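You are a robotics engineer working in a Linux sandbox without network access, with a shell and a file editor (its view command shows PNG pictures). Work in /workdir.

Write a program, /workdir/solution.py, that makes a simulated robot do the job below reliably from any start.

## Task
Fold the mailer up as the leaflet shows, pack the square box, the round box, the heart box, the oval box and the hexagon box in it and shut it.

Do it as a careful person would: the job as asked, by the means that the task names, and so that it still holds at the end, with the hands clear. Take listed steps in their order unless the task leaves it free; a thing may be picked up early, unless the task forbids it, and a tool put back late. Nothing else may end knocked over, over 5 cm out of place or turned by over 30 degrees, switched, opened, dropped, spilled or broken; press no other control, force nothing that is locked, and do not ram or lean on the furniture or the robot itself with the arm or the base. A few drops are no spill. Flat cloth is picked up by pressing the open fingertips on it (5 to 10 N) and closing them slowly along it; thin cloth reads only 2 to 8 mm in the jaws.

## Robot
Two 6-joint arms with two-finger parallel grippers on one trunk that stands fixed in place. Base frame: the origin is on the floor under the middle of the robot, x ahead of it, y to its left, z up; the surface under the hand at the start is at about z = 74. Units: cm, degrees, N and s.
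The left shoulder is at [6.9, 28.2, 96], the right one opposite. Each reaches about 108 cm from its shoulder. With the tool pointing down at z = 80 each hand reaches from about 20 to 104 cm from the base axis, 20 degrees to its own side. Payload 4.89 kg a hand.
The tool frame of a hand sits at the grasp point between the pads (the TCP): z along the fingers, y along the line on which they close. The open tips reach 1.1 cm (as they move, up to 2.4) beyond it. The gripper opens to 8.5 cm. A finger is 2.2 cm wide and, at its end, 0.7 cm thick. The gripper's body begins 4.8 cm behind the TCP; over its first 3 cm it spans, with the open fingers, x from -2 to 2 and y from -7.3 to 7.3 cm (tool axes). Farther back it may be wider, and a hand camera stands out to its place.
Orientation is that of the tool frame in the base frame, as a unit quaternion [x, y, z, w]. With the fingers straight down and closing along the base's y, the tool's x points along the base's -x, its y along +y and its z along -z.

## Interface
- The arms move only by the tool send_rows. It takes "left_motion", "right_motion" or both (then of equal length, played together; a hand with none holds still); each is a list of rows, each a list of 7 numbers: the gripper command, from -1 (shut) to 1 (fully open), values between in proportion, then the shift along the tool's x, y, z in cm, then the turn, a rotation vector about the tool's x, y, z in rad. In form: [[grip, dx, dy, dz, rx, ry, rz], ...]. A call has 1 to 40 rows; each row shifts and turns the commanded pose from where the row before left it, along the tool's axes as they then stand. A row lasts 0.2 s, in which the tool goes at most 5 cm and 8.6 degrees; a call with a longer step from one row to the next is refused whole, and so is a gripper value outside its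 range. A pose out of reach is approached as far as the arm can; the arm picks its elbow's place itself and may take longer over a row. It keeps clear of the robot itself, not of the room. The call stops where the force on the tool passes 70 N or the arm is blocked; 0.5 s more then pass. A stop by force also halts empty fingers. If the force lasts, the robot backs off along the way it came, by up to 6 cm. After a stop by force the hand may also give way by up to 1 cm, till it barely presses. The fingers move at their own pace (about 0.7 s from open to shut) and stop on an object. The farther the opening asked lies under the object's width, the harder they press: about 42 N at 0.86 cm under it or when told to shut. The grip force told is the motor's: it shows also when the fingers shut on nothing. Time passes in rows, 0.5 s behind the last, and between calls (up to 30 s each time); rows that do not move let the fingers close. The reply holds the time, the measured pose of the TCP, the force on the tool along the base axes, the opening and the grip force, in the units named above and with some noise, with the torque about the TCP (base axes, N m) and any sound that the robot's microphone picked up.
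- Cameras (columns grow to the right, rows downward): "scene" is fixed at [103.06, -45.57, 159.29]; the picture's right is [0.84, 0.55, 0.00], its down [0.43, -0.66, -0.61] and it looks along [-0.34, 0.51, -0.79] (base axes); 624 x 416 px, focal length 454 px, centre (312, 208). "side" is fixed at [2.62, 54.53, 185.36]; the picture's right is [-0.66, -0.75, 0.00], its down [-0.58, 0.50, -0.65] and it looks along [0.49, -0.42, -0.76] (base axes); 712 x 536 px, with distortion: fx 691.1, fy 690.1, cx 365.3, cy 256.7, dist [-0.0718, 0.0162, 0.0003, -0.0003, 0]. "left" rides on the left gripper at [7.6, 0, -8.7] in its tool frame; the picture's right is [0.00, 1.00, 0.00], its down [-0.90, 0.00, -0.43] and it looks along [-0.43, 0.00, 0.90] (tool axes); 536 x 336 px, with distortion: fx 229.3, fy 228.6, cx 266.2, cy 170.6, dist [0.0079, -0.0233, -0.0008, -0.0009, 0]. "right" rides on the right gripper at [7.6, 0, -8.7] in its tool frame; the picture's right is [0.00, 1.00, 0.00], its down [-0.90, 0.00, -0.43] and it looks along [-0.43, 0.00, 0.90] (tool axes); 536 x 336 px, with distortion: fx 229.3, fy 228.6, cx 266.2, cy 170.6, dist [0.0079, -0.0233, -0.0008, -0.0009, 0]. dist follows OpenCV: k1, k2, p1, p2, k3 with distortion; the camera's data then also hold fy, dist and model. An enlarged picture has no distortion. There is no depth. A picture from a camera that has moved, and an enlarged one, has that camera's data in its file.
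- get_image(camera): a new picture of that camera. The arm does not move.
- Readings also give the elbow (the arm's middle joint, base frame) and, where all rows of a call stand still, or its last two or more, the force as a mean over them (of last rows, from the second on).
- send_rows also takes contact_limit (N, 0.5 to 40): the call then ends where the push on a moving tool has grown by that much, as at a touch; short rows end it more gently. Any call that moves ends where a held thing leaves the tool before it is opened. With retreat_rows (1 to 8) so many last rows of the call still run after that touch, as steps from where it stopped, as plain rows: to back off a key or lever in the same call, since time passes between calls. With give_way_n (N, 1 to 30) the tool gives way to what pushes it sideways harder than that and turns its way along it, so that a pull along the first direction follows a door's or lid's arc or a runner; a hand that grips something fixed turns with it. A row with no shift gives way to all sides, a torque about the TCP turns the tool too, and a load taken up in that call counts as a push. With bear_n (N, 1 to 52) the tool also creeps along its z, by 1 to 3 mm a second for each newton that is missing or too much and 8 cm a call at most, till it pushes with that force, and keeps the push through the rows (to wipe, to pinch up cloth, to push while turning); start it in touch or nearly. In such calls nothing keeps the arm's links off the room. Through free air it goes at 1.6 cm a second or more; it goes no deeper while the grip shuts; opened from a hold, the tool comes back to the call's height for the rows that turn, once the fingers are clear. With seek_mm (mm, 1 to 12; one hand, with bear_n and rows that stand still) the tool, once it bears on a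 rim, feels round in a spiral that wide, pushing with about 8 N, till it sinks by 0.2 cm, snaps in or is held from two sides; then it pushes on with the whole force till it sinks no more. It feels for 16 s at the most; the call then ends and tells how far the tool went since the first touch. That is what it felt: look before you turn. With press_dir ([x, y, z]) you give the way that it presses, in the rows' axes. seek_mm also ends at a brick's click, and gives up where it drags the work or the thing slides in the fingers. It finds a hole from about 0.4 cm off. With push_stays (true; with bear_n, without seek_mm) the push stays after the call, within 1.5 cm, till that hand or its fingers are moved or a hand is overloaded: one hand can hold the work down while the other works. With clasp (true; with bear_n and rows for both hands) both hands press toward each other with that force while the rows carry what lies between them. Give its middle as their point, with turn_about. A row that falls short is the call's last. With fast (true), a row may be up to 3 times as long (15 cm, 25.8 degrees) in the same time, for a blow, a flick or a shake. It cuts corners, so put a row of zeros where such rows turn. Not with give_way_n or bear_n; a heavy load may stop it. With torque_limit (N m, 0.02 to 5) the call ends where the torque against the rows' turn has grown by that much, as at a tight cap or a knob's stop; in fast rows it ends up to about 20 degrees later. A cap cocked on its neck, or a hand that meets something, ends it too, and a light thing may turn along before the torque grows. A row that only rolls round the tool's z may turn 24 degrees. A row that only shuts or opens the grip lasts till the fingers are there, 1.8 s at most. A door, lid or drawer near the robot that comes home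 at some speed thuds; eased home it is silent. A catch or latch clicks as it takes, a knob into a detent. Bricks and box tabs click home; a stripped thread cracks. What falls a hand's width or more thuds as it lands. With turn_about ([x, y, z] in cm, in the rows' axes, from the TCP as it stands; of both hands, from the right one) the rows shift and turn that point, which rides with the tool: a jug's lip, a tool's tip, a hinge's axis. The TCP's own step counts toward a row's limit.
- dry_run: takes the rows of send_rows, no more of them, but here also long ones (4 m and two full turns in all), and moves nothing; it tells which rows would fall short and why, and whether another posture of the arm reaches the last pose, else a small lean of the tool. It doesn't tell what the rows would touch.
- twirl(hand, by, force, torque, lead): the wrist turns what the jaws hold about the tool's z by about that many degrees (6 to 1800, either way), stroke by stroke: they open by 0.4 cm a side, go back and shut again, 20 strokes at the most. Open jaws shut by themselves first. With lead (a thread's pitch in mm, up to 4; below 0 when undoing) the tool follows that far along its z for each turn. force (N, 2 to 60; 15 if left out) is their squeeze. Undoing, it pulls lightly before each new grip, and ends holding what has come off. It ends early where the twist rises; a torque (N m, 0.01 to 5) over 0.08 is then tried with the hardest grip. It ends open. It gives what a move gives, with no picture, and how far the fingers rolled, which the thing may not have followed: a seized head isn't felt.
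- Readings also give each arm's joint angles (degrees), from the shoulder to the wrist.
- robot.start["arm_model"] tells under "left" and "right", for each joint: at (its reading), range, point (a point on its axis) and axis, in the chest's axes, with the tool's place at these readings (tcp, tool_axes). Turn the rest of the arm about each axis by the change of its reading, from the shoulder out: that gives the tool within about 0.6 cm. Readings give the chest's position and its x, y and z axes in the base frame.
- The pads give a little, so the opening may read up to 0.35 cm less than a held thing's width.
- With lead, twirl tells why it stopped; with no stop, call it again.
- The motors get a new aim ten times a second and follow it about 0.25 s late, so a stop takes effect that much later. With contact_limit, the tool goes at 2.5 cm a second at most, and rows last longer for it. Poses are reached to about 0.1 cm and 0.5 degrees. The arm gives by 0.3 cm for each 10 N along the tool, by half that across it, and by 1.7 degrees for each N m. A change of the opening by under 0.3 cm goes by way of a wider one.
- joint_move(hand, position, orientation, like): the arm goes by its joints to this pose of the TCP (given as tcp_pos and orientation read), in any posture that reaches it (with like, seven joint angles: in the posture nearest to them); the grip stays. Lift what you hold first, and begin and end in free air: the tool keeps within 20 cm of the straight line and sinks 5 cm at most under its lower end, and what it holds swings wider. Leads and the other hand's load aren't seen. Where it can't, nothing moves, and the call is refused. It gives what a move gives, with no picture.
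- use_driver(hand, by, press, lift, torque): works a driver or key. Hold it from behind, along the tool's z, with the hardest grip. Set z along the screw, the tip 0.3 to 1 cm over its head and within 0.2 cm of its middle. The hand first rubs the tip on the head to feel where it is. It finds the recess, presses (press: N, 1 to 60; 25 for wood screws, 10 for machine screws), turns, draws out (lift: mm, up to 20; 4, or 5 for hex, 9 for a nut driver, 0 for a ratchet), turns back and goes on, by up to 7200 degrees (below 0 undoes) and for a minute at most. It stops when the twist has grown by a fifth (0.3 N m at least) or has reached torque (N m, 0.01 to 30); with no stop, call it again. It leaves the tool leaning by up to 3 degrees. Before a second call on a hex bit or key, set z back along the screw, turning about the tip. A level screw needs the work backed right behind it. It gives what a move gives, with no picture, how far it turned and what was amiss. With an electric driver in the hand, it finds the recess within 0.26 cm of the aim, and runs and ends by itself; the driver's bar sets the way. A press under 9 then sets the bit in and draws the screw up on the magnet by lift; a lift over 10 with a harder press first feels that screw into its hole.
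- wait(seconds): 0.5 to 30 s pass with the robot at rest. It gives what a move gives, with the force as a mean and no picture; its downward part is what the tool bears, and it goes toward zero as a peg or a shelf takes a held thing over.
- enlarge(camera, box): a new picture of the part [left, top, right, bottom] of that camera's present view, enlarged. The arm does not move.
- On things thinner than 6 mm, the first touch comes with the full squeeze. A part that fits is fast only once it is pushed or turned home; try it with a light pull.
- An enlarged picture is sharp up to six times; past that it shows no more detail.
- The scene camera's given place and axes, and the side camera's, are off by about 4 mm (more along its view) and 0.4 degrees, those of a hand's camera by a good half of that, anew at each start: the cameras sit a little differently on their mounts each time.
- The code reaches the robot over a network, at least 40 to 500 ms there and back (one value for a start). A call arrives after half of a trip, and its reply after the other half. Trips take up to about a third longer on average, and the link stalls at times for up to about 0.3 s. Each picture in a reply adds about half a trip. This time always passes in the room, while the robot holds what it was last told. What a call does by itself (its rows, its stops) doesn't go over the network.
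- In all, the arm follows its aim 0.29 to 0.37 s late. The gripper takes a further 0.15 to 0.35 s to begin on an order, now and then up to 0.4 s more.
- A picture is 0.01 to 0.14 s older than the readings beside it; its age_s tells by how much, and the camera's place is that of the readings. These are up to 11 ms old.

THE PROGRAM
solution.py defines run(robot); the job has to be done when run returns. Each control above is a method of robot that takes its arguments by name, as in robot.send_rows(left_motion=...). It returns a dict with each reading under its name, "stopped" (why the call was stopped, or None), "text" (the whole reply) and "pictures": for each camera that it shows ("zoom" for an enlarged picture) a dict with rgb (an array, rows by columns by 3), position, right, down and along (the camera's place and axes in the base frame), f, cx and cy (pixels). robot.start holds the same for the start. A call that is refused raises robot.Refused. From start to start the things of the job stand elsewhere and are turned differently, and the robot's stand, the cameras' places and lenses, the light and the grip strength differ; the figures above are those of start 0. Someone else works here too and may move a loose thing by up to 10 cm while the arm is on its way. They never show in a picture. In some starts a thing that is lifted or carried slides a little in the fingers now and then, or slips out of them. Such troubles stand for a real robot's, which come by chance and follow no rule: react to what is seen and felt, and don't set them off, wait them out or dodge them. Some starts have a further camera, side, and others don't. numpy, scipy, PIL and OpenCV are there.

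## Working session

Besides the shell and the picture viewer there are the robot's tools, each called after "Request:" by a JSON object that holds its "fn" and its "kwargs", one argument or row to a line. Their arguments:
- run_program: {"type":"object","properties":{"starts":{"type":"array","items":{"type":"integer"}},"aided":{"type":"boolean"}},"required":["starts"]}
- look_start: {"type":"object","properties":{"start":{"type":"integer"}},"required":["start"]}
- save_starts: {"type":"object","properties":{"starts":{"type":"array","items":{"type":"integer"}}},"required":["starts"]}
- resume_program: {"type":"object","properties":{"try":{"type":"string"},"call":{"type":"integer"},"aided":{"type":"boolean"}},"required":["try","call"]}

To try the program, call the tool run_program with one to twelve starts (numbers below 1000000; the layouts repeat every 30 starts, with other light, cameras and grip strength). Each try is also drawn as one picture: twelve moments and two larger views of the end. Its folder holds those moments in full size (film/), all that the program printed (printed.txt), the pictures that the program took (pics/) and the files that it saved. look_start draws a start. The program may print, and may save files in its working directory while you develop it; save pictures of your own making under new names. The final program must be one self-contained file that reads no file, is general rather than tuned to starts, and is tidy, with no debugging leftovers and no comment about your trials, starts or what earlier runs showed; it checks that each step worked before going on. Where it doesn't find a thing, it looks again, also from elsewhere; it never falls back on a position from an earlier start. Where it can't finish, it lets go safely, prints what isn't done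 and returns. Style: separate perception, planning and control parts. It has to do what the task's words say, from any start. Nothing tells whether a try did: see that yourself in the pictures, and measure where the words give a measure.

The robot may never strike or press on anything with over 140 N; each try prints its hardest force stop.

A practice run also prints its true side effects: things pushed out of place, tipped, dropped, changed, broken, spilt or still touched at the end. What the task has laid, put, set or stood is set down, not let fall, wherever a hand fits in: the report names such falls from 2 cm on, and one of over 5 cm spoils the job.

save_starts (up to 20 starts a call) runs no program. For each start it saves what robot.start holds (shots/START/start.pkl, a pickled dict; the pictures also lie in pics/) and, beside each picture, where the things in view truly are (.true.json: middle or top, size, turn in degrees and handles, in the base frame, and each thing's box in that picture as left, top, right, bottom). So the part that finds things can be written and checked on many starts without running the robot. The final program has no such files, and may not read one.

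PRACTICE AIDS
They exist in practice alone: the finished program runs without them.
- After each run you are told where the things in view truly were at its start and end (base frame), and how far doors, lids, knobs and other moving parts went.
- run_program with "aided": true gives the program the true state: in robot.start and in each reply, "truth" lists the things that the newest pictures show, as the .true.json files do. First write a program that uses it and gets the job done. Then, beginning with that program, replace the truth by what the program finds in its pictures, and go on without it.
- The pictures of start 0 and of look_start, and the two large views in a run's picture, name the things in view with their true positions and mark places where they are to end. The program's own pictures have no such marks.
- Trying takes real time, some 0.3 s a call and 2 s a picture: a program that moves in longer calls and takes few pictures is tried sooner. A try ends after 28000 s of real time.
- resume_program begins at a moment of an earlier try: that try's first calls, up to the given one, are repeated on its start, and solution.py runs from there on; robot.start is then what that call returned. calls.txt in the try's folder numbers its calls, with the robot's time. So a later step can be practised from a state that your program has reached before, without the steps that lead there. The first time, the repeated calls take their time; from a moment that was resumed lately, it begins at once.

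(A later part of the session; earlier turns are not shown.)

View /workdir/runs/080_start122/film.png

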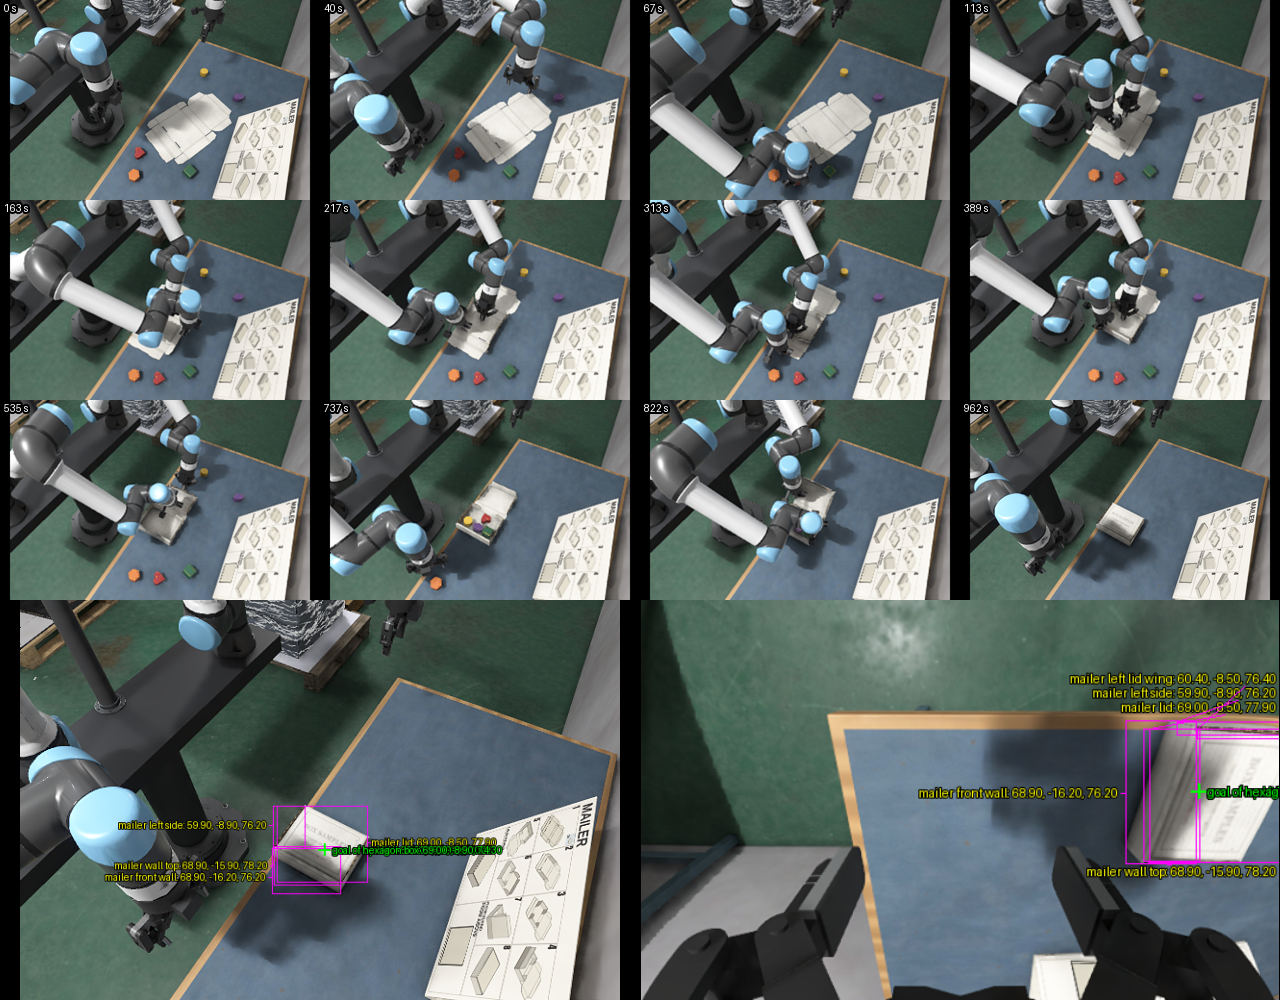

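View /workdir/runs/080_start125/film.png

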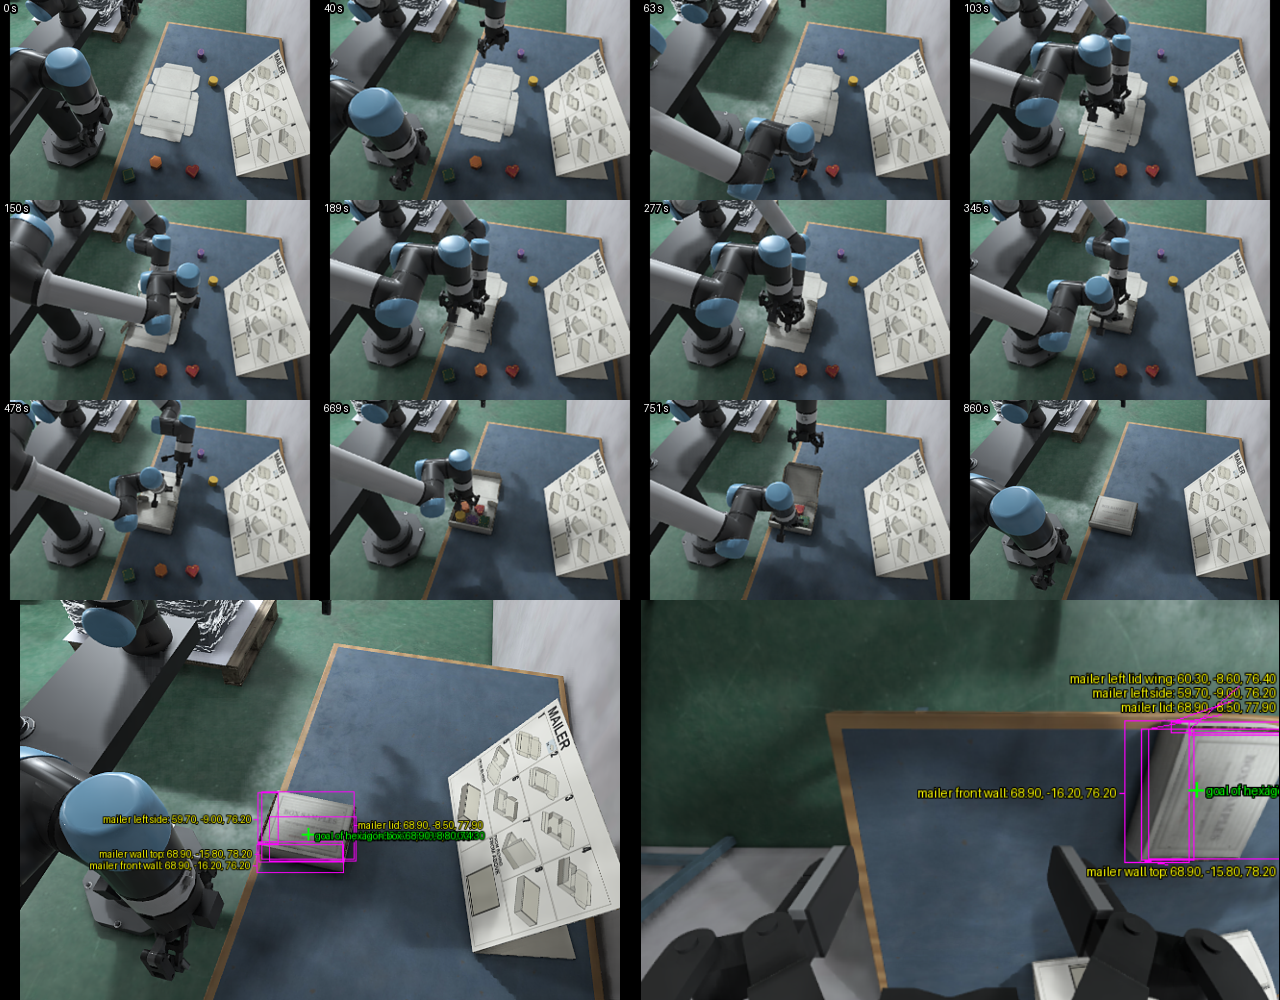

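View /workdir/runs/080_start126/film.png

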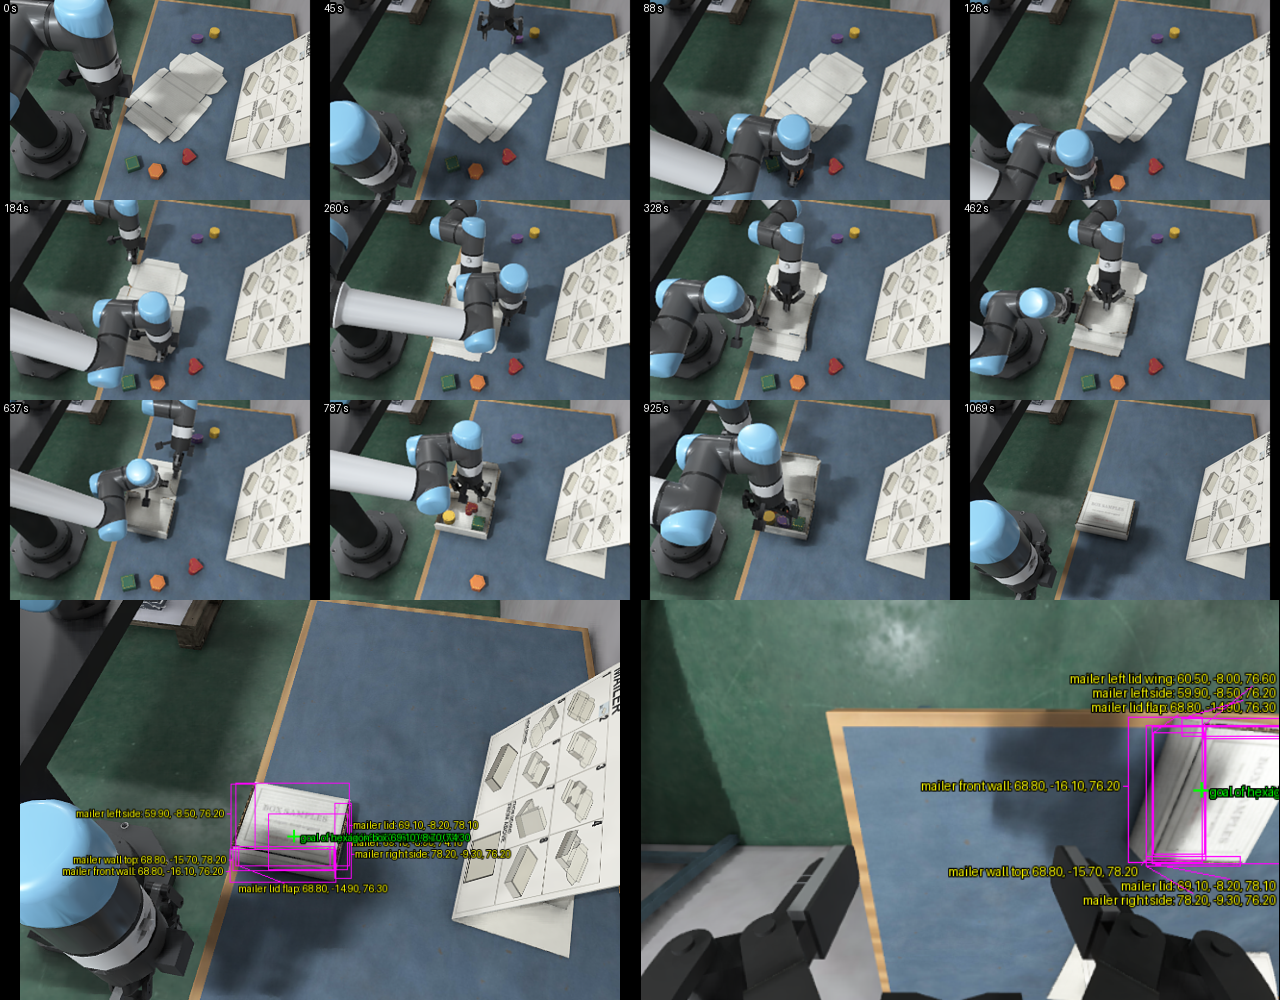

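Request:
{"fn": "run_program", "kwargs": {
  "starts": [130,131,132,133,134,135,136,137,138,139]
}}

```text
start 130: the program ran to its end; ended at 903 s after 386 calls; force stops 0; side effects: none; picture: runs/081_start130/film.png
truly, at the start (base frame, cm): mailer middle [84.0, 0.3, 74.1], turned 24.0 degrees; square box middle [96.7, -25.9, 75.5], turned 102.0 degrees; mailer inside top [83.9, 0.4, 74.3], turned 24.0 degrees; round box middle [89.9, 33.5, 75.5], turned 21.0 degrees; heart box middle [87.1, -22.9, 75.3], turned -21.0 degrees; oval box middle [96.0, 46.2, 75.4], turned -15.0 degrees; hexagon box middle [77.1, -23.9, 75.5], turned 67.0 degrees; mailer lid flap middle [73.2, 24.1, 74.1], turned to 0.0 degrees (shut 90.0, open 0.0); mailer lid middle [76.6, 16.6, 74.1], turned to -0.0 degrees (shut 90.0, open 0.0); mailer right lid wing middle [85.8, 21.0, 74.1], turned to 0.0 degrees (shut 90.0, open 0.0); mailer left lid wing middle [67.2, 12.6, 74.1], turned to 0.0 degrees (shut 90.0, open 0.0); mailer back wall middle [80.2, 8.7, 74.1], turned to -0.0 degrees (shut 90.0, open 0.0); mailer right back ear middle [90.4, 13.2, 74.1], turned to 0.0 degrees (shut 90.0, open 0.0); mailer left back ear middle [70.0, 4.0, 74.1], turned to 0.0 degrees (shut 90.0, open 0.0); mailer right side middle [94.2, 4.9, 74.1], turned to 0.0 degrees (shut 90.0, open 0.0)
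truly, at the end (base frame, cm): mailer middle [75.4, -9.7, 74.1], turned 0.0 degrees; square box middle [80.7, -12.0, 75.8], turned 91.0 degrees; mailer inside top [75.4, -9.5, 74.3], turned 0.0 degrees; round box middle [69.8, -12.0, 75.8], turned 19.0 degrees; heart box middle [77.3, -7.2, 75.6], turned 44.0 degrees; oval box middle [75.3, -12.4, 75.7], turned 0.0 degrees; mailer left front ear middle [68.8, -16.6, 76.2], turned to 89.5 degrees (shut 90.0, open 0.0); mailer wall top middle [75.4, -16.6, 78.3], turned to 89.3 degrees (shut 90.0, open 0.0); mailer front wall middle [75.4, -16.9, 76.2], turned to 89.3 degrees (shut 90.0, open 0.0); mailer lid flap middle [75.4, -15.7, 76.8], turned to 86.7 degrees (shut 90.0, open 0.0); mailer inner wall middle [75.4, -16.2, 76.2], turned to 89.7 degrees (shut 90.0, open 0.0); mailer right front ear middle [82.0, -16.5, 76.2], turned to 89.5 degrees (shut 90.0, open 0.0); mailer left side middle [66.2, -9.7, 76.2], turned to 89.4 degrees (shut 90.0, open 0.0); mailer left lid wing middle [66.8, -9.3, 76.8], turned to 93.5 degrees (shut 90.0, open 0.0); mailer lid middle [75.4, -9.0, 78.3], turned to 92.5 degrees (shut 90.0, open 0.0)
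truly, parts that move: mailer lid flap turns from 90 (shut) to 0 (open) degrees: 0 at the start, 0 to 129.9 on the way, 86.7 at the end; mailer lid turns from 90 (shut) to 0 (open) degrees: -0 at the start, -22.5 to 92.7 on the way, 92.5 at the end; mailer right lid wing turns from 90 (shut) to 0 (open) degrees: 0 at the start, 0 to 160.2 on the way, 94.8 at the end; mailer left lid wing turns from 90 (shut) to 0 (open) degrees: 0 at the start, -2.5 to 162.8 on the way, 93.5 at the end; mailer back wall turns from 90 (shut) to 0 (open) degrees: -0 at the start, -0.3 to 90.6 on the way, 86.9 at the end; mailer right back ear turns from 90 (shut) to 0 (open) degrees: 0 at the start, -27.9 to 140.3 on the way, 84.5 at the end; mailer left back ear turns from 90 (shut) to 0 (open) degrees: 0 at the start, -45.1 to 137 on the way, 84.1 at the end; mailer right side turns from 90 (shut) to 0 (open) degrees: 0 at the start, 0 to 146.5 on the way, 89.4 at the end

start 131: the program ran to its end; ended at 932 s after 394 calls; force stops 0; side effects: none; picture: runs/081_start131/film.png
truly, at the start (base frame, cm): mailer middle [83.5, -13.7, 74.1], turned 0.0 degrees; square box middle [70.2, -34.0, 75.5], turned 63.0 degrees; mailer inside top [83.5, -13.5, 74.3], turned 0.0 degrees; round box middle [80.1, 23.0, 75.5], turned -124.0 degrees; heart box middle [75.9, -43.6, 75.3], turned -152.0 degrees; oval box middle [69.3, 7.9, 75.4], turned -110.0 degrees; hexagon box middle [85.7, -35.8, 75.5], turned 1.0 degrees; mailer left lid wing middle [73.3, 4.6, 74.1], turned to 0.0 degrees (shut 90.0, open 0.0); mailer left front ear middle [72.3, -23.0, 74.1], turned to -0.0 degrees (shut 90.0, open 0.0); mailer left back ear middle [72.3, -4.5, 74.1],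 turned to 0.0 degrees (shut 90.0, open 0.0); mailer inner wall middle [83.4, -27.6, 74.1], turned to 0.0 degrees (shut 90.0, open 0.0); mailer lid flap middle [83.6, 12.5, 74.1], turned to 0.0 degrees (shut 90.0, open 0.0); mailer lid middle [83.5, 4.3, 74.1], turned to 0.0 degrees (shut 90.0, open 0.0); mailer left side middle [72.3, -13.6, 74.1], turned to 0.0 degrees (shut 90.0, open 0.0); mailer wall top middle [83.5, -25.3, 74.1], turned to -0.0 degrees (shut 90.0, open 0.0); mailer front wall middle [83.5, -22.9, 74.1], turned to -0.0 degrees (shut 90.0, open 0.0)
truly, at the end (base frame, cm): mailer middle [73.7, -9.0, 74.1], turned -1.0 degrees; square box middle [79.1, -11.5, 75.8], turned 89.0 degrees; mailer inside top [73.7, -8.9, 74.3], turned -1.0 degrees; round box middle [68.3, -11.2, 75.8], turned -119.0 degrees; heart box middle [74.4, -6.6, 75.6], turned -46.0 degrees; oval box middle [73.7, -11.6, 75.7], turned -178.0 degrees; hexagon box middle [69.0, -6.2, 75.8], turned 89.0 degrees; mailer left front ear middle [67.0, -15.8, 76.2], turned to 89.5 degrees (shut 90.0, open 0.0); mailer wall top middle [73.6, -15.9, 78.3], turned to 88.8 degrees (shut 90.0, open 0.0); mailer front wall middle [73.6, -16.2, 76.2], turned to 89.3 degrees (shut 90.0, open 0.0); mailer inner wall middle [73.6, -15.5, 76.3], turned to 90.2 degrees (shut 90.0, open 0.0); mailer lid flap middle [73.6, -15.1, 76.7], turned to 86.6 degrees (shut 90.0, open 0.0); mailer right front ear middle [80.2, -16.0, 76.2], turned to 89.5 degrees (shut 90.0, open 0.0); mailer left side middle [64.5, -8.9, 76.2], turned to 89.4 degrees (shut 90.0, open 0.0); mailer left lid wing middle [65.1, -8.4, 76.8], turned to 94.2 degrees (shut 90.0, open 0.0); mailer lid middle [73.7, -8.3, 78.3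], turned to 92.6 degrees (shut 90.0, open 0.0)
truly, parts that move: mailer left lid wing turns from 90 (shut) to 0 (open) degrees: 0 at the start, -0.1 to 166.1 on the way, 94.2 at the end; mailer left front ear turns from 90 (shut) to 0 (open) degrees: -0 at the start, -34.1 to 139.1 on the way, 89.5 at the end; mailer left back ear turns from 90 (shut) to 0 (open) degrees: 0 at the start, -34.1 to 136.8 on the way, 83 at the end; mailer inner wall turns from 90 (shut) to 0 (open) degrees: 0 at the start, -0.2 to 126.3 on the way, 90.2 at the end; mailer lid flap turns from 90 (shut) to 0 (open) degrees: 0 at the start, 0 to 126.8 on the way, 86.6 at the end; mailer lid turns from 90 (shut) to 0 (open) degrees: 0 at the start, -12.8 to 92.6 on the way, 92.6 at the end; mailer left side turns from 90 (shut) to 0 (open) degrees: 0 at the start, -1.8 to 147.9 on the way, 89.4 at the end; mailer wall top turns from 90 (shut) to 0 (open) degrees: -0 at the start, -0 to 95.7 on the way, 88.8 at the end

start 132: the program ran to its end; ended at 980 s after 391 calls; force stops 0; side effects: none; picture: runs/081_start132/film.png
truly, at the start (base frame, cm): mailer middle [79.9, -0.8, 74.1], turned -5.0 degrees; square box middle [73.9, -23.2, 75.5], turned 16.0 degrees; mailer inside top [80.0, -0.6, 74.3], turned -5.0 degrees; round box middle [60.8, 17.6, 75.5], turned 57.0 degrees; heart box middle [92.0, -37.8, 75.3], turned 23.0 degrees; oval box middle [87.8, 32.4, 75.4], turned -103.0 degrees; hexagon box middle [67.4, -30.7, 75.5], turned 11.0 degrees; mailer left lid wing middle [71.4, 18.3, 74.1], turned to 0.0 degrees (shut 90.0, open 0.0); mailer lid flap middle [82.3, 25.3, 74.1], turned to 0.0 degrees (shut 90.0, open 0.0); mailer lid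 middle [81.6, 17.1, 74.1], turned to 0.0 degrees (shut 90.0, open 0.0); mailer left back ear middle [69.6, 9.4, 74.1], turned to 0.0 degrees (shut 90.0, open 0.0); mailer back wall middle [80.8, 8.4, 74.1], turned to -0.0 degrees (shut 90.0, open 0.0); mailer right lid wing middle [91.8, 16.4, 74.1], turned to 0.0 degrees (shut 90.0, open 0.0); mailer left side middle [68.8, 0.3, 74.1], turned to 0.0 degrees (shut 90.0, open 0.0); mailer right back ear middle [91.9, 7.3, 74.1], turned to 0.0 degrees (shut 90.0, open 0.0)
truly, at the end (base frame, cm): mailer middle [68.7, -9.1, 74.1], turned -1.0 degrees; square box middle [74.2, -11.4, 75.8], turned -1.0 degrees; mailer inside top [68.7, -8.9, 74.3], turned -1.0 degrees; round box middle [63.4, -11.3, 75.8], turned 74.0 degrees; heart box middle [71.0, -5.3, 75.6], turned 135.0 degrees; oval box middle [68.8, -11.7, 75.7], turned -180.0 degrees; hexagon box middle [64.1, -6.1, 75.8], turned 88.0 degrees; mailer wall top middle [68.6, -15.9, 78.2], turned to 91.5 degrees (shut 90.0, open 0.0); mailer left front ear middle [62.0, -15.8, 76.2], turned to 89.5 degrees (shut 90.0, open 0.0); mailer front wall middle [68.6, -16.2, 76.2], turned to 89.3 degrees (shut 90.0, open 0.0); mailer inner wall middle [68.6, -15.5, 76.2], turned to 87.5 degrees (shut 90.0, open 0.0); mailer lid flap middle [68.6, -15.1, 76.6], turned to 86.3 degrees (shut 90.0, open 0.0); mailer right front ear middle [75.2, -16.0, 76.2], turned to 89.5 degrees (shut 90.0, open 0.0); mailer lid middle [68.7, -8.3, 78.2], turned to 93.0 degrees (shut 90.0, open 0.0); mailer left side middle [59.6, -8.9, 76.2], turned to 89.4 degrees (shut 90.0, open 0.0); mailer left lid wing middle [60.2, -8.5, 76.7], turned to 94.8 degrees (shut 90.0, open 0.0)
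truly, parts that move: mailer left lid wing turns from 90 (shut) to 0 (open) degrees: 0 at the start, 0 to 164.4 on the way, 94.8 at the end; mailer lid flap turns from 90 (shut) to 0 (open) degrees: 0 at the start, 0 to 131.3 on the way, 86.3 at the end; mailer lid turns from 90 (shut) to 0 (open) degrees: 0 at the start, -12 to 93 on the way, 93 at the end; mailer left back ear turns from 90 (shut) to 0 (open) degrees: 0 at the start, -31.5 to 138.9 on the way, 83.6 at the end; mailer back wall turns from 90 (shut) to 0 (open) degrees: -0 at the start, -0.2 to 90.6 on the way, 86.9 at the end; mailer right lid wing turns from 90 (shut) to 0 (open) degrees: 0 at the start, 0 to 163.5 on the way, 97 at the end; mailer left side turns from 90 (shut) to 0 (open) degrees: 0 at the start, -0.8 to 147.3 on the way, 89.4 at the end; mailer right back ear turns from 90 (shut) to 0 (open) degrees: 0 at the start, -30 to 138.2 on the way, 85.9 at the end

start 133: the program ran to its end; ended at 931 s after 363 calls; force stops 0; side effects: none; picture: runs/081_start133/film.png
truly, at the start (base frame, cm): mailer middle [79.0, 5.8, 74.1], turned -172.0 degrees; square box middle [73.1, -29.5, 75.5], turned -125.0 degrees; mailer inside top [79.0, 5.6, 74.3], turned -172.0 degrees; round box middle [73.4, 32.4, 75.5], turned -131.0 degrees; heart box middle [108.9, -18.6, 75.3], turned 116.0 degrees; oval box middle [99.7, 27.6, 75.4], turned -62.0 degrees; hexagon box middle [81.9, -32.9, 75.5], turned -91.0 degrees; mailer right front ear middle [66.7, 13.6, 74.1], turned to -0.0 degrees (shut 90.0, open 0.0); mailer inner wall middle [77.2, 19.6, 74.1], turned to 0.0 degrees (shut 90.0, open 0.0); mailer wall top middle [77.5, 17.3, 74.1], turned to -0.0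 degrees (shut 90.0, open 0.0); mailer front wall middle [77.8, 14.9, 74.1], turned to -0.0 degrees (shut 90.0, open 0.0); mailer right lid wing middle [71.3, -13.6, 74.1], turned to 0.0 degrees (shut 90.0, open 0.0); mailer right side middle [67.9, 4.3, 74.1], turned to 0.0 degrees (shut 90.0, open 0.0); mailer right back ear middle [69.1, -4.8, 74.1], turned to 0.0 degrees (shut 90.0, open 0.0); mailer left front ear middle [88.9, 16.5, 74.1], turned to -0.0 degrees (shut 90.0, open 0.0); mailer lid middle [81.4, -12.0, 74.1], turned to 0.0 degrees (shut 90.0, open 0.0)
truly, at the end (base frame, cm): mailer middle [73.9, 9.1, 74.1], turned -179.0 degrees; square box middle [79.0, 11.5, 75.8], turned -89.0 degrees; mailer inside top [73.9, 8.9, 74.3], turned -179.0 degrees; round box middle [68.2, 11.3, 75.8], turned -125.0 degrees; heart box middle [74.9, 6.4, 75.6], turned -134.0 degrees; oval box middle [73.7, 11.7, 75.7], turned 1.0 degrees; hexagon box middle [69.2, 6.2, 75.8], turned 32.0 degrees; mailer right front ear middle [67.2, 15.8, 76.2], turned to 89.5 degrees (shut 90.0, open 0.0); mailer wall top middle [73.8, 16.0, 78.3], turned to 90.6 degrees (shut 90.0, open 0.0); mailer front wall middle [73.8, 16.3, 76.2], turned to 89.3 degrees (shut 90.0, open 0.0); mailer inner wall middle [73.8, 15.6, 76.2], turned to 88.4 degrees (shut 90.0, open 0.0); mailer lid flap middle [73.8, 15.2, 76.0], turned to 87.2 degrees (shut 90.0, open 0.0); mailer left front ear middle [80.4, 16.1, 76.2], turned to 89.5 degrees (shut 90.0, open 0.0); mailer right side middle [64.8, 8.9, 76.2], turned to 89.4 degrees (shut 90.0, open 0.0); mailer right lid wing middle [65.4, 8.6, 76.4], turned to 94.8 degrees (shut 90.0, open 0.0); mailer lid middle [74.0, 8.6, 77.9], turned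 to 92.9 degrees (shut 90.0, open 0.0)
truly, parts that move: mailer right front ear turns from 90 (shut) to 0 (open) degrees: -0 at the start, -40 to 139 on the way, 89.5 at the end; mailer inner wall turns from 90 (shut) to 0 (open) degrees: 0 at the start, -0.2 to 108.9 on the way, 88.4 at the end; mailer wall top turns from 90 (shut) to 0 (open) degrees: -0 at the start, -0 to 97.6 on the way, 90.6 at the end; mailer front wall turns from 90 (shut) to 0 (open) degrees: -0 at the start, -0.1 to 90 on the way, 89.3 at the end; mailer right lid wing turns from 90 (shut) to 0 (open) degrees: 0 at the start, 0 to 165.5 on the way, 94.8 at the end; mailer right side turns from 90 (shut) to 0 (open) degrees: 0 at the start, -0.3 to 149.2 on the way, 89.4 at the end; mailer right back ear turns from 90 (shut) to 0 (open) degrees: 0 at the start, -39.9 to 139.1 on the way, 83.5 at the end; mailer left front ear turns from 90 (shut) to 0 (open) degrees: -0 at the start, -36.3 to 138.3 on the way, 89.5 at the end

start 134: the program ran to its end; ended at 978 s after 368 calls; force stops 0; side effects: none; picture: runs/081_start134/film.png
truly, at the start (base frame, cm): mailer middle [76.0, -5.9, 74.1], turned 19.0 degrees; square box middle [79.9, -27.2, 75.5], turned 158.0 degrees; mailer inside top [76.0, -5.8, 74.3], turned 19.0 degrees; round box middle [70.4, 27.3, 75.5], turned 149.0 degrees; heart box middle [70.6, -30.1, 75.3], turned 144.0 degrees; oval box middle [87.2, 16.8, 75.4], turned 125.0 degrees; hexagon box middle [91.2, -33.0, 75.5], turned 38.0 degrees; mailer lid flap middle [67.7, 18.9, 74.1], turned to 0.0 degrees (shut 90.0, open 0.0); mailer lid middle [70.3, 11.1, 74.1], turned to 0.0 degrees (shut 90.0, open 0.0); mailer right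 lid wing middle [80.0, 14.6, 74.1], turned to 0.0 degrees (shut 90.0, open 0.0); mailer left lid wing middle [60.5, 8.1, 74.1], turned to 0.0 degrees (shut 90.0, open 0.0); mailer left front ear middle [68.4, -18.4, 74.1], turned to -0.0 degrees (shut 90.0, open 0.0); mailer back wall middle [73.1, 2.8, 74.1], turned to -0.0 degrees (shut 90.0, open 0.0); mailer inner wall middle [80.5, -19.2, 74.1], turned to 0.0 degrees (shut 90.0, open 0.0); mailer right back ear middle [83.7, 6.3, 74.1], turned to 0.0 degrees (shut 90.0, open 0.0); mailer wall top middle [79.7, -16.9, 74.1], turned to -0.0 degrees (shut 90.0, open 0.0)
truly, at the end (base frame, cm): mailer middle [69.0, -9.0, 74.1], turned 0.0 degrees; square box middle [74.5, -11.2, 75.8], turned -180.0 degrees; mailer inside top [69.0, -8.9, 74.3], turned 0.0 degrees; round box middle [63.7, -11.3, 75.8], turned 157.0 degrees; heart box middle [69.8, -5.3, 75.6], turned -136.0 degrees; hexagon box middle [64.1, -6.1, 75.8], turned 150.0 degrees; mailer wall top middle [69.0, -15.9, 78.3], turned to 89.3 degrees (shut 90.0, open 0.0); mailer left front ear middle [62.4, -15.9, 76.2], turned to 89.5 degrees (shut 90.0, open 0.0); mailer front wall middle [69.0, -16.2, 76.2], turned to 89.3 degrees (shut 90.0, open 0.0); mailer inner wall middle [69.0, -15.5, 76.2], turned to 89.7 degrees (shut 90.0, open 0.0); mailer right front ear middle [75.6, -15.9, 76.2], turned to 89.5 degrees (shut 90.0, open 0.0); mailer left side middle [59.8, -9.0, 76.2], turned to 89.4 degrees (shut 90.0, open 0.0); mailer lid middle [69.0, -8.5, 77.9], turned to 93.0 degrees (shut 90.0, open 0.0); mailer left lid wing middle [60.4, -8.7, 76.4], turned to 93.9 degrees (shut 90.0, open 0.0); mailer right side middle [78.1, -9.0, 76.2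], turned to 89.4 degrees (shut 90.0, open 0.0)
truly, parts that move: mailer lid flap turns from 90 (shut) to 0 (open) degrees: 0 at the start, 0 to 130.4 on the way, 87.1 at the end; mailer lid turns from 90 (shut) to 0 (open) degrees: 0 at the start, -13.3 to 93 on the way, 93 at the end; mailer right lid wing turns from 90 (shut) to 0 (open) degrees: 0 at the start, 0 to 161 on the way, 95.9 at the end; mailer left lid wing turns from 90 (shut) to 0 (open) degrees: 0 at the start, 0 to 165.2 on the way, 93.9 at the end; mailer left front ear turns from 90 (shut) to 0 (open) degrees: -0 at the start, -36.6 to 141.2 on the way, 89.5 at the end; mailer back wall turns from 90 (shut) to 0 (open) degrees: -0 at the start, -0.2 to 90.7 on the way, 89.8 at the end; mailer inner wall turns from 90 (shut) to 0 (open) degrees: 0 at the start, -0.2 to 116.5 on the way, 89.7 at the end; mailer right back ear turns from 90 (shut) to 0 (open) degrees: 0 at the start, -37.4 to 137.5 on the way, 83.5 at the end

start 135: the program ran to its end; ended at 867 s after 368 calls; force stops 0; side effects: none; picture: runs/081_start135/film.png
truly, at the start (base frame, cm): mailer middle [82.3, -9.2, 74.1], turned 2.0 degrees; square box middle [72.3, -39.2, 75.5], turned -118.0 degrees; mailer inside top [82.3, -9.0, 74.3], turned 2.0 degrees; round box middle [66.6, -3.6, 75.5], turned 173.0 degrees; heart box middle [79.3, -48.2, 75.3], turned 50.0 degrees; oval box middle [75.1, 24.3, 75.4], turned -58.0 degrees; hexagon box middle [89.9, -33.6, 75.5], turned -149.0 degrees; mailer left lid wing middle [71.4, 8.6, 74.1], turned to 0.0 degrees (shut 90.0, open 0.0); mailer left back ear middle [70.8, -0.5, 74.1], turned to 0.0 degrees (shut 90.0, open 0.0); mailer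 left front ear middle [71.5, -19.0, 74.1], turned to -0.0 degrees (shut 90.0, open 0.0); mailer lid flap middle [81.3, 17.0, 74.1], turned to 0.0 degrees (shut 90.0, open 0.0); mailer lid middle [81.6, 8.7, 74.1], turned to 0.0 degrees (shut 90.0, open 0.0); mailer back wall middle [81.9, 0.0, 74.1], turned to -0.0 degrees (shut 90.0, open 0.0); mailer left side middle [71.1, -9.6, 74.1], turned to 0.0 degrees (shut 90.0, open 0.0); mailer inner wall middle [82.8, -23.1, 74.1], turned to 0.0 degrees (shut 90.0, open 0.0)
truly, at the end (base frame, cm): mailer middle [73.8, -9.2, 74.1], turned -1.0 degrees; square box middle [79.0, -11.7, 75.8], turned -90.0 degrees; mailer inside top [73.8, -9.0, 74.3], turned -1.0 degrees; round box middle [68.1, -11.0, 75.8], turned 144.0 degrees; heart box middle [75.6, -5.4, 75.6], turned 134.0 degrees; oval box middle [73.3, -11.8, 75.7], turned -2.0 degrees; hexagon box middle [68.9, -6.0, 75.8], turned -31.0 degrees; mailer left front ear middle [67.0, -15.9, 76.2], turned to 89.5 degrees (shut 90.0, open 0.0); mailer wall top middle [73.6, -16.1, 78.3], turned to 90.2 degrees (shut 90.0, open 0.0); mailer front wall middle [73.6, -16.4, 76.2], turned to 89.3 degrees (shut 90.0, open 0.0); mailer inner wall middle [73.6, -15.7, 76.2], turned to 88.9 degrees (shut 90.0, open 0.0); mailer lid flap middle [73.6, -15.3, 76.0], turned to 86.6 degrees (shut 90.0, open 0.0); mailer right front ear middle [80.2, -16.2, 76.2], turned to 89.5 degrees (shut 90.0, open 0.0); mailer left side middle [64.6, -9.0, 76.2], turned to 89.4 degrees (shut 90.0, open 0.0); mailer left lid wing middle [65.2, -8.7, 76.4], turned to 93.8 degrees (shut 90.0, open 0.0); mailer lid middle [73.8, -8.6, 77.9], turned to 93.4 degrees (shut 90.0, open 0.0)
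truly, parts that move: mailer left lid wing turns from 90 (shut) to 0 (open) degrees: 0 at the start, 0 to 164.5 on the way, 93.8 at the end; mailer left back ear turns from 90 (shut) to 0 (open) degrees: 0 at the start, -31.1 to 136 on the way, 84.2 at the end; mailer left front ear turns from 90 (shut) to 0 (open) degrees: -0 at the start, -31.1 to 143.3 on the way, 89.5 at the end; mailer lid flap turns from 90 (shut) to 0 (open) degrees: 0 at the start, 0 to 132.1 on the way, 86.6 at the end; mailer lid turns from 90 (shut) to 0 (open) degrees: 0 at the start, -23.5 to 93.4 on the way, 93.4 at the end; mailer back wall turns from 90 (shut) to 0 (open) degrees: -0 at the start, -0.2 to 90.6 on the way, 89.3 at the end; mailer left side turns from 90 (shut) to 0 (open) degrees: 0 at the start, -0.9 to 147.2 on the way, 89.4 at the end; mailer inner wall turns from 90 (shut) to 0 (open) degrees: 0 at the start, -0.1 to 109.2 on the way, 88.9 at the end

start 136: the program ran to its end; ended at 850 s after 355 calls; force stops 0; side effects: none; picture: runs/081_start136/film.png
truly, at the start (base frame, cm): mailer middle [81.2, -5.4, 74.1], turned -10.0 degrees; square box middle [88.2, -37.4, 75.5], turned -96.0 degrees; mailer inside top [81.2, -5.3, 74.3], turned -10.0 degrees; round box middle [87.5, 28.0, 75.5], turned -117.0 degrees; heart box middle [72.4, -37.5, 75.3], turned 54.0 degrees; oval box middle [99.0, 23.8, 75.4], turned -123.0 degrees; hexagon box middle [83.5, -26.8, 75.5], turned 95.0 degrees; mailer left lid wing middle [74.2, 14.3, 74.1], turned to 0.0 degrees (shut 90.0, open 0.0); mailer left back ear middle [71.7, 5.5, 74.1], turned to 0.0 degrees (shut 90.0, open 0.0); mailer left front ear middle [68.5, -12.8, 74.1],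 turned to -0.0 degrees (shut 90.0, open 0.0); mailer lid flap middle [85.7, 20.4, 74.1], turned to 0.0 degrees (shut 90.0, open 0.0); mailer inner wall middle [78.8, -19.2, 74.1], turned to 0.0 degrees (shut 90.0, open 0.0); mailer lid middle [84.2, 12.2, 74.1], turned to 0.0 degrees (shut 90.0, open 0.0); mailer wall top middle [79.2, -16.9, 74.1], turned to -0.0 degrees (shut 90.0, open 0.0); mailer back wall middle [82.8, 3.7, 74.1], turned to -0.0 degrees (shut 90.0, open 0.0); mailer front wall middle [79.6, -14.5, 74.1], turned to -0.0 degrees (shut 90.0, open 0.0)
truly, at the end (base frame, cm): mailer middle [69.1, -9.4, 74.1], turned -4.0 degrees; square box middle [74.3, -12.3, 75.8], turned -94.0 degrees; mailer inside top [69.1, -9.3, 74.3], turned -4.0 degrees; round box middle [63.3, -11.7, 75.8], turned -123.0 degrees; heart box middle [71.2, -5.8, 75.6], turned 132.0 degrees; oval box middle [68.7, -12.1, 75.7], turned 177.0 degrees; hexagon box middle [64.4, -6.2, 75.8], turned -153.0 degrees; mailer wall top middle [68.6, -16.3, 78.3], turned to 89.5 degrees (shut 90.0, open 0.0); mailer front wall middle [68.6, -16.6, 76.2], turned to 89.3 degrees (shut 90.0, open 0.0); mailer left front ear middle [62.0, -15.8, 76.2], turned to 89.5 degrees (shut 90.0, open 0.0); mailer inner wall middle [68.6, -15.9, 76.2], turned to 89.5 degrees (shut 90.0, open 0.0); mailer lid flap middle [68.7, -15.5, 76.6], turned to 86.2 degrees (shut 90.0, open 0.0); mailer right front ear middle [75.2, -16.7, 76.2], turned to 89.5 degrees (shut 90.0, open 0.0); mailer lid middle [69.1, -8.7, 78.2], turned to 93.1 degrees (shut 90.0, open 0.0); mailer left side middle [59.9, -8.8, 76.2], turned to 89.4 degrees (shut 90.0, open 0.0); mailer left lid wing middle [60.5, -8.4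, 76.7], turned to 94.3 degrees (shut 90.0, open 0.0)
truly, parts that move: mailer left lid wing turns from 90 (shut) to 0 (open) degrees: 0 at the start, 0 to 164.9 on the way, 94.3 at the end; mailer left back ear turns from 90 (shut) to 0 (open) degrees: 0 at the start, -32.4 to 139 on the way, 83.6 at the end; mailer left front ear turns from 90 (shut) to 0 (open) degrees: -0 at the start, -32.5 to 139.1 on the way, 89.5 at the end; mailer lid flap turns from 90 (shut) to 0 (open) degrees: 0 at the start, -0.1 to 134.5 on the way, 86.2 at the end; mailer inner wall turns from 90 (shut) to 0 (open) degrees: 0 at the start, -0.2 to 121.2 on the way, 89.5 at the end; mailer lid turns from 90 (shut) to 0 (open) degrees: 0 at the start, -14 to 93.1 on the way, 93.1 at the end; mailer wall top turns from 90 (shut) to 0 (open) degrees: -0 at the start, -0 to 95.4 on the way, 89.5 at the end; mailer back wall turns from 90 (shut) to 0 (open) degrees: -0 at the start, -0.2 to 90.6 on the way, 86.9 at the end

start 137: the program ran to its end; ended at 895 s after 360 calls; force stops 0; side effects: none; picture: runs/081_start137/film.png
truly, at the start (base frame, cm): mailer middle [77.1, -12.4, 74.1], turned 21.0 degrees; square box middle [78.9, -37.2, 75.5], turned 174.0 degrees; mailer inside top [77.0, -12.2, 74.3], turned 21.0 degrees; round box middle [65.4, 25.6, 75.5], turned 12.0 degrees; heart box middle [62.6, -32.3, 75.3], turned -45.0 degrees; oval box middle [87.0, 20.6, 75.4], turned 97.0 degrees; hexagon box middle [98.3, -34.1, 75.5], turned -96.0 degrees; mailer lid flap middle [67.9, 12.1, 74.1], turned to 0.0 degrees (shut 90.0, open 0.0); mailer left lid wing middle [61.1, 1.0, 74.1], turned to 0.0 degrees (shut 90.0, open 0.0); mailer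 lid middle [70.8, 4.4, 74.1], turned to -0.0 degrees (shut 90.0, open 0.0); mailer right lid wing middle [80.3, 8.2, 74.1], turned to 0.0 degrees (shut 90.0, open 0.0); mailer back wall middle [73.8, -3.8, 74.1], turned to -0.0 degrees (shut 90.0, open 0.0); mailer left back ear middle [63.4, -7.8, 74.1], turned to 0.0 degrees (shut 90.0, open 0.0); mailer left front ear middle [69.9, -25.1, 74.1], turned to -0.0 degrees (shut 90.0, open 0.0); mailer right back ear middle [84.3, 0.1, 74.1], turned to 0.0 degrees (shut 90.0, open 0.0); mailer left side middle [66.6, -16.4, 74.1], turned to 0.0 degrees (shut 90.0, open 0.0)
truly, at the end (base frame, cm): mailer middle [69.3, -9.0, 74.1], turned 0.0 degrees; square box middle [74.8, -11.2, 75.8], turned -180.0 degrees; mailer inside top [69.3, -8.8, 74.3], turned 0.0 degrees; round box middle [63.7, -11.4, 75.8], turned 15.0 degrees; heart box middle [71.4, -6.3, 75.6], turned 42.0 degrees; oval box middle [69.2, -11.7, 75.7], turned 180.0 degrees; hexagon box middle [64.6, -6.0, 75.8], turned -30.0 degrees; mailer wall top middle [69.4, -15.9, 78.3], turned to 89.4 degrees (shut 90.0, open 0.0); mailer left front ear middle [62.8, -15.9, 76.2], turned to 89.5 degrees (shut 90.0, open 0.0); mailer front wall middle [69.4, -16.2, 76.2], turned to 89.3 degrees (shut 90.0, open 0.0); mailer inner wall middle [69.4, -15.5, 76.2], turned to 89.6 degrees (shut 90.0, open 0.0); mailer lid flap middle [69.4, -15.1, 76.0], turned to 87.1 degrees (shut 90.0, open 0.0); mailer right front ear middle [76.0, -15.8, 76.2], turned to 89.5 degrees (shut 90.0, open 0.0); mailer left side middle [60.2, -9.1, 76.2], turned to 89.4 degrees (shut 90.0, open 0.0); mailer lid middle [69.3, -8.5, 77.9], turned to 93.0 degrees (shut 90.0, open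 0.0); mailer left lid wing middle [60.7, -8.7, 76.4], turned to 93.7 degrees (shut 90.0, open 0.0)
truly, parts that move: mailer lid flap turns from 90 (shut) to 0 (open) degrees: 0 at the start, 0 to 129.6 on the way, 87.1 at the end; mailer left lid wing turns from 90 (shut) to 0 (open) degrees: 0 at the start, 0 to 165.3 on the way, 93.7 at the end; mailer lid turns from 90 (shut) to 0 (open) degrees: -0 at the start, -21.3 to 93 on the way, 93 at the end; mailer right lid wing turns from 90 (shut) to 0 (open) degrees: 0 at the start, 0 to 163.6 on the way, 97.2 at the end; mailer back wall turns from 90 (shut) to 0 (open) degrees: -0 at the start, -0.2 to 90.6 on the way, 89.8 at the end; mailer left back ear turns from 90 (shut) to 0 (open) degrees: 0 at the start, -27.9 to 139.3 on the way, 83.9 at the end; mailer left front ear turns from 90 (shut) to 0 (open) degrees: -0 at the start, -27.9 to 141.8 on the way, 89.5 at the end; mailer right back ear turns from 90 (shut) to 0 (open) degrees: 0 at the start, -40.7 to 136.8 on the way, 84.4 at the end

start 138: the program ran to its end; ended at 907 s after 383 calls; force stops 0; side effects: none; picture: runs/081_start138/film.png
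truly, at the start (base frame, cm): mailer middle [82.4, -11.0, 74.1], turned -7.0 degrees; square box middle [97.7, -34.3, 75.5], turned -85.0 degrees; mailer inside top [82.5, -10.9, 74.3], turned -7.0 degrees; round box middle [70.6, 22.8, 75.5], turned 37.0 degrees; heart box middle [76.5, -37.8, 75.3], turned 111.0 degrees; oval box middle [84.9, 35.5, 75.4], turned -177.0 degrees; hexagon box middle [89.3, -37.4, 75.5], turned 101.0 degrees; mailer left lid wing middle [74.5, 8.3, 74.1], turned to 0.0 degrees (shut 90.0, open 0.0); mailer left back ear middle [72.5, -0.6, 74.1], turned to 0.0 degrees (shut 90.0, open 0.0); mailer lid flap middle [85.6, 15.0, 74.1], turned to 0.0 degrees (shut 90.0, open 0.0); mailer lid middle [84.6, 6.8, 74.1], turned to 0.0 degrees (shut 90.0, open 0.0); mailer inner wall middle [80.7, -24.9, 74.1], turned to 0.0 degrees (shut 90.0, open 0.0); mailer left front ear middle [70.2, -19.0, 74.1], turned to -0.0 degrees (shut 90.0, open 0.0); mailer wall top middle [81.0, -22.6, 74.1], turned to -0.0 degrees (shut 90.0, open 0.0); mailer front wall middle [81.3, -20.2, 74.1], turned to -0.0 degrees (shut 90.0, open 0.0); mailer back wall middle [83.6, -1.9, 74.1], turned to -0.0 degrees (shut 90.0, open 0.0)
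truly, at the end (base frame, cm): mailer middle [73.9, -9.5, 74.1], turned 0.0 degrees; square box middle [79.3, -11.8, 75.8], turned -90.0 degrees; mailer inside top [73.9, -9.3, 74.3], turned 0.0 degrees; heart box middle [75.0, -5.4, 75.6], turned -137.0 degrees; oval box middle [74.1, -12.1, 75.7], turned 179.0 degrees; hexagon box middle [69.5, -6.5, 75.8], turned -151.0 degrees; mailer left front ear middle [67.2, -16.3, 76.2], turned to 89.5 degrees (shut 90.0, open 0.0); mailer wall top middle [73.9, -16.3, 78.3], turned to 90.7 degrees (shut 90.0, open 0.0); mailer front wall middle [73.9, -16.7, 76.2], turned to 89.3 degrees (shut 90.0, open 0.0); mailer inner wall middle [73.9, -15.9, 76.2], turned to 88.3 degrees (shut 90.0, open 0.0); mailer lid flap middle [73.9, -15.5, 76.6], turned to 86.3 degrees (shut 90.0, open 0.0); mailer right front ear middle [80.4, -16.4, 76.2], turned to 89.5 degrees (shut 90.0, open 0.0); mailer left side middle [64.7, -9.4, 76.2], turned to 89.4 degrees (shut 90.0, open 0.0); mailer left lid wing middle [65.3, -9.0, 76.7], turned to 94.0 degrees (shut 90.0, open 0.0); mailer lid middle [73.9, -8.8, 78.3], turned to 93.0 degrees (shut 90.0, open 0.0)
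truly, parts that move: mailer left lid wing turns from 90 (shut) to 0 (open) degrees: 0 at the start, 0 to 164.9 on the way, 94 at the end; mailer left back ear turns from 90 (shut) to 0 (open) degrees: 0 at the start, -33.5 to 135.3 on the way, 83.2 at the end; mailer lid flap turns from 90 (shut) to 0 (open) degrees: 0 at the start, 0 to 130.6 on the way, 86.3 at the end; mailer lid turns from 90 (shut) to 0 (open) degrees: 0 at the start, -11.9 to 93 on the way, 93 at the end; mailer inner wall turns from 90 (shut) to 0 (open) degrees: 0 at the start, -0.2 to 123.6 on the way, 88.3 at the end; mailer left front ear turns from 90 (shut) to 0 (open) degrees: -0 at the start, -33.6 to 140.5 on the way, 89.5 at the end; mailer wall top turns from 90 (shut) to 0 (open) degrees: -0 at the start, -0 to 95.4 on the way, 90.7 at the end; mailer front wall turns from 90 (shut) to 0 (open) degrees: -0 at the start, -0.1 to 90.7 on the way, 89.3 at the end
raise the sides: stopped in row 4 (left hand): the held thing left the tool; the commanded pose is now the measured one

start 139: the program ran to its end; ended at 922 s after 356 calls; force stops 0; side effects: none; picture: runs/081_start139/film.png
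truly, at the start (base frame, cm): mailer middle [77.2, -10.8, 74.1], turned -5.0 degrees; square box middle [71.2, -37.0, 75.5], turned -166.0 degrees; mailer inside top [77.2, -10.6, 74.3], turned -5.0 degrees; round box middle [85.2, 21.4, 75.5], turned -106.0 degrees; heart box middle [92.7, -37.0, 75.3], turned -83.0 degrees; oval box middle [65.6, 19.9, 75.4], turned -72.0 degrees; hexagon box middle [103.0, -36.0, 75.5], turned -12.0 degrees; mailer left front ear middle [65.3, -19.2, 74.1], turned to -0.0 degrees (shut 90.0, open 0.0); mailer left lid wing middle [68.6, 8.2, 74.1], turned to 0.0 degrees (shut 90.0, open 0.0); mailer inner wall middle [76.0, -24.7, 74.1], turned to 0.0 degrees (shut 90.0, open 0.0); mailer wall top middle [76.2, -22.4, 74.1], turned to -0.0 degrees (shut 90.0, open 0.0); mailer left side middle [66.1, -9.8, 74.1], turned to 0.0 degrees (shut 90.0, open 0.0); mailer front wall middle [76.4, -20.0, 74.1], turned to -0.0 degrees (shut 90.0, open 0.0); mailer left back ear middle [66.9, -0.7, 74.1], turned to 0.0 degrees (shut 90.0, open 0.0); mailer lid flap middle [79.5, 15.3, 74.1], turned to 0.0 degrees (shut 90.0, open 0.0); mailer lid middle [78.8, 7.1, 74.1], turned to 0.0 degrees (shut 90.0, open 0.0)
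truly, at the end (base frame, cm): mailer middle [69.1, -9.0, 74.1], turned -1.0 degrees; square box middle [74.3, -11.3, 75.8], turned -180.0 degrees; mailer inside top [69.1, -8.8, 74.3], turned -1.0 degrees; round box middle [63.5, -11.4, 75.8], turned -139.0 degrees; heart box middle [71.5, -6.6, 75.6], turned 43.0 degrees; oval box middle [69.1, -11.8, 75.7], turned -1.0 degrees; hexagon box middle [64.5, -5.9, 75.8], turned 89.0 degrees; mailer wall top middle [69.0, -15.9, 78.3], turned to 89.8 degrees (shut 90.0, open 0.0); mailer left front ear middle [62.4, -15.8, 76.2], turned to 89.5 degrees (shut 90.0, open 0.0); mailer front wall middle [69.0, -16.2, 76.2], turned to 89.3 degrees (shut 90.0, open 0.0); mailer inner wall middle [69.0, -15.5, 76.2], turned to 89.2 degrees (shut 90.0, open 0.0); mailer lid flap middle [69.0, -15.0, 76.7], turned to 86.4 degrees (shut 90.0, open 0.0); mailer right front ear middle [75.6, -15.9, 76.2], turned to 89.5 degrees (shut 90.0, open 0.0); mailer lid middle [69.1, -8.3, 78.3], turned to 92.9 degrees (shut 90.0, open 0.0); mailer left side middle [59.9, -8.9, 76.2], turned to 89.4 degrees (shut 90.0, open 0.0); mailer left lid wing middle [60.5, -8.5, 76.7], turned to 94.6 degrees (shut 90.0, open 0.0)
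truly, parts that move: mailer left front ear turns from 90 (shut) to 0 (open) degrees: -0 at the start, -39.5 to 141.4 on the way, 89.5 at the end; mailer left lid wing turns from 90 (shut) to 0 (open) degrees: 0 at the start, 0 to 167.5 on the way, 94.6 at the end; mailer inner wall turns from 90 (shut) to 0 (open) degrees: 0 at the start, -0.1 to 113.9 on the way, 89.2 at the end; mailer wall top turns from 90 (shut) to 0 (open) degrees: -0 at the start, -0 to 95.5 on the way, 89.8 at the end; mailer left side turns from 90 (shut) to 0 (open) degrees: 0 at the start, -0.7 to 149.1 on the way, 89.4 at the end; mailer front wall turns from 90 (shut) to 0 (open) degrees: -0 at the start, -0.1 to 90.6 on the way, 89.3 at the end; mailer left back ear turns from 90 (shut) to 0 (open) degrees: 0 at the start, -39.5 to 136.7 on the way, 83.3 at the end; mailer lid flap turns from 90 (shut) to 0 (open) degrees: 0 at the start, 0 to 129.3 on the way, 86.4 at the end
```

```bash
cd /workdir; for s in 130 131 132 133 134 135 136 137 138 139; do echo "== $s"; cat runs/081_start$s/printed.txt; done; echo; for d in runs/079_* runs/080_*; do echo "== $d"; cat $d/printed.txt; done
```

```text
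== 130
== 131
== 132
== 133
== 134
== 135
== 136
== 137
== 138
raise the sides: stopped in row 4 (left hand): the held thing left the tool; the commanded pose is now the measured one
== 139

== runs/079_start140
== runs/079_start141
== runs/079_start142
== runs/079_start143
== runs/079_start144
pack the square box: the square box is not in the jaws
== runs/079_start145
== runs/079_start146
raise the sides: the round box is not in the jaws
== runs/079_start147
pack the square box: stopped in row 14 (right hand): the held thing left the tool; the commanded pose is now the measured one
pack the round box: stopped in row 11 (left hand): the held thing left the tool; the commanded pose is now the measured one
== runs/079_start148
== runs/079_start149
== runs/080_start120
== runs/080_start121
== runs/080_start122
pack the hexagon box: the hexagon box is not in the jaws
== runs/080_start123
pack the oval box: stopped in row 9 (left hand): the held thing left the tool; the commanded pose is now the measured one
== runs/080_start124
== runs/080_start125
== runs/080_start126
== runs/080_start127
== runs/080_start128
== runs/080_start129
```

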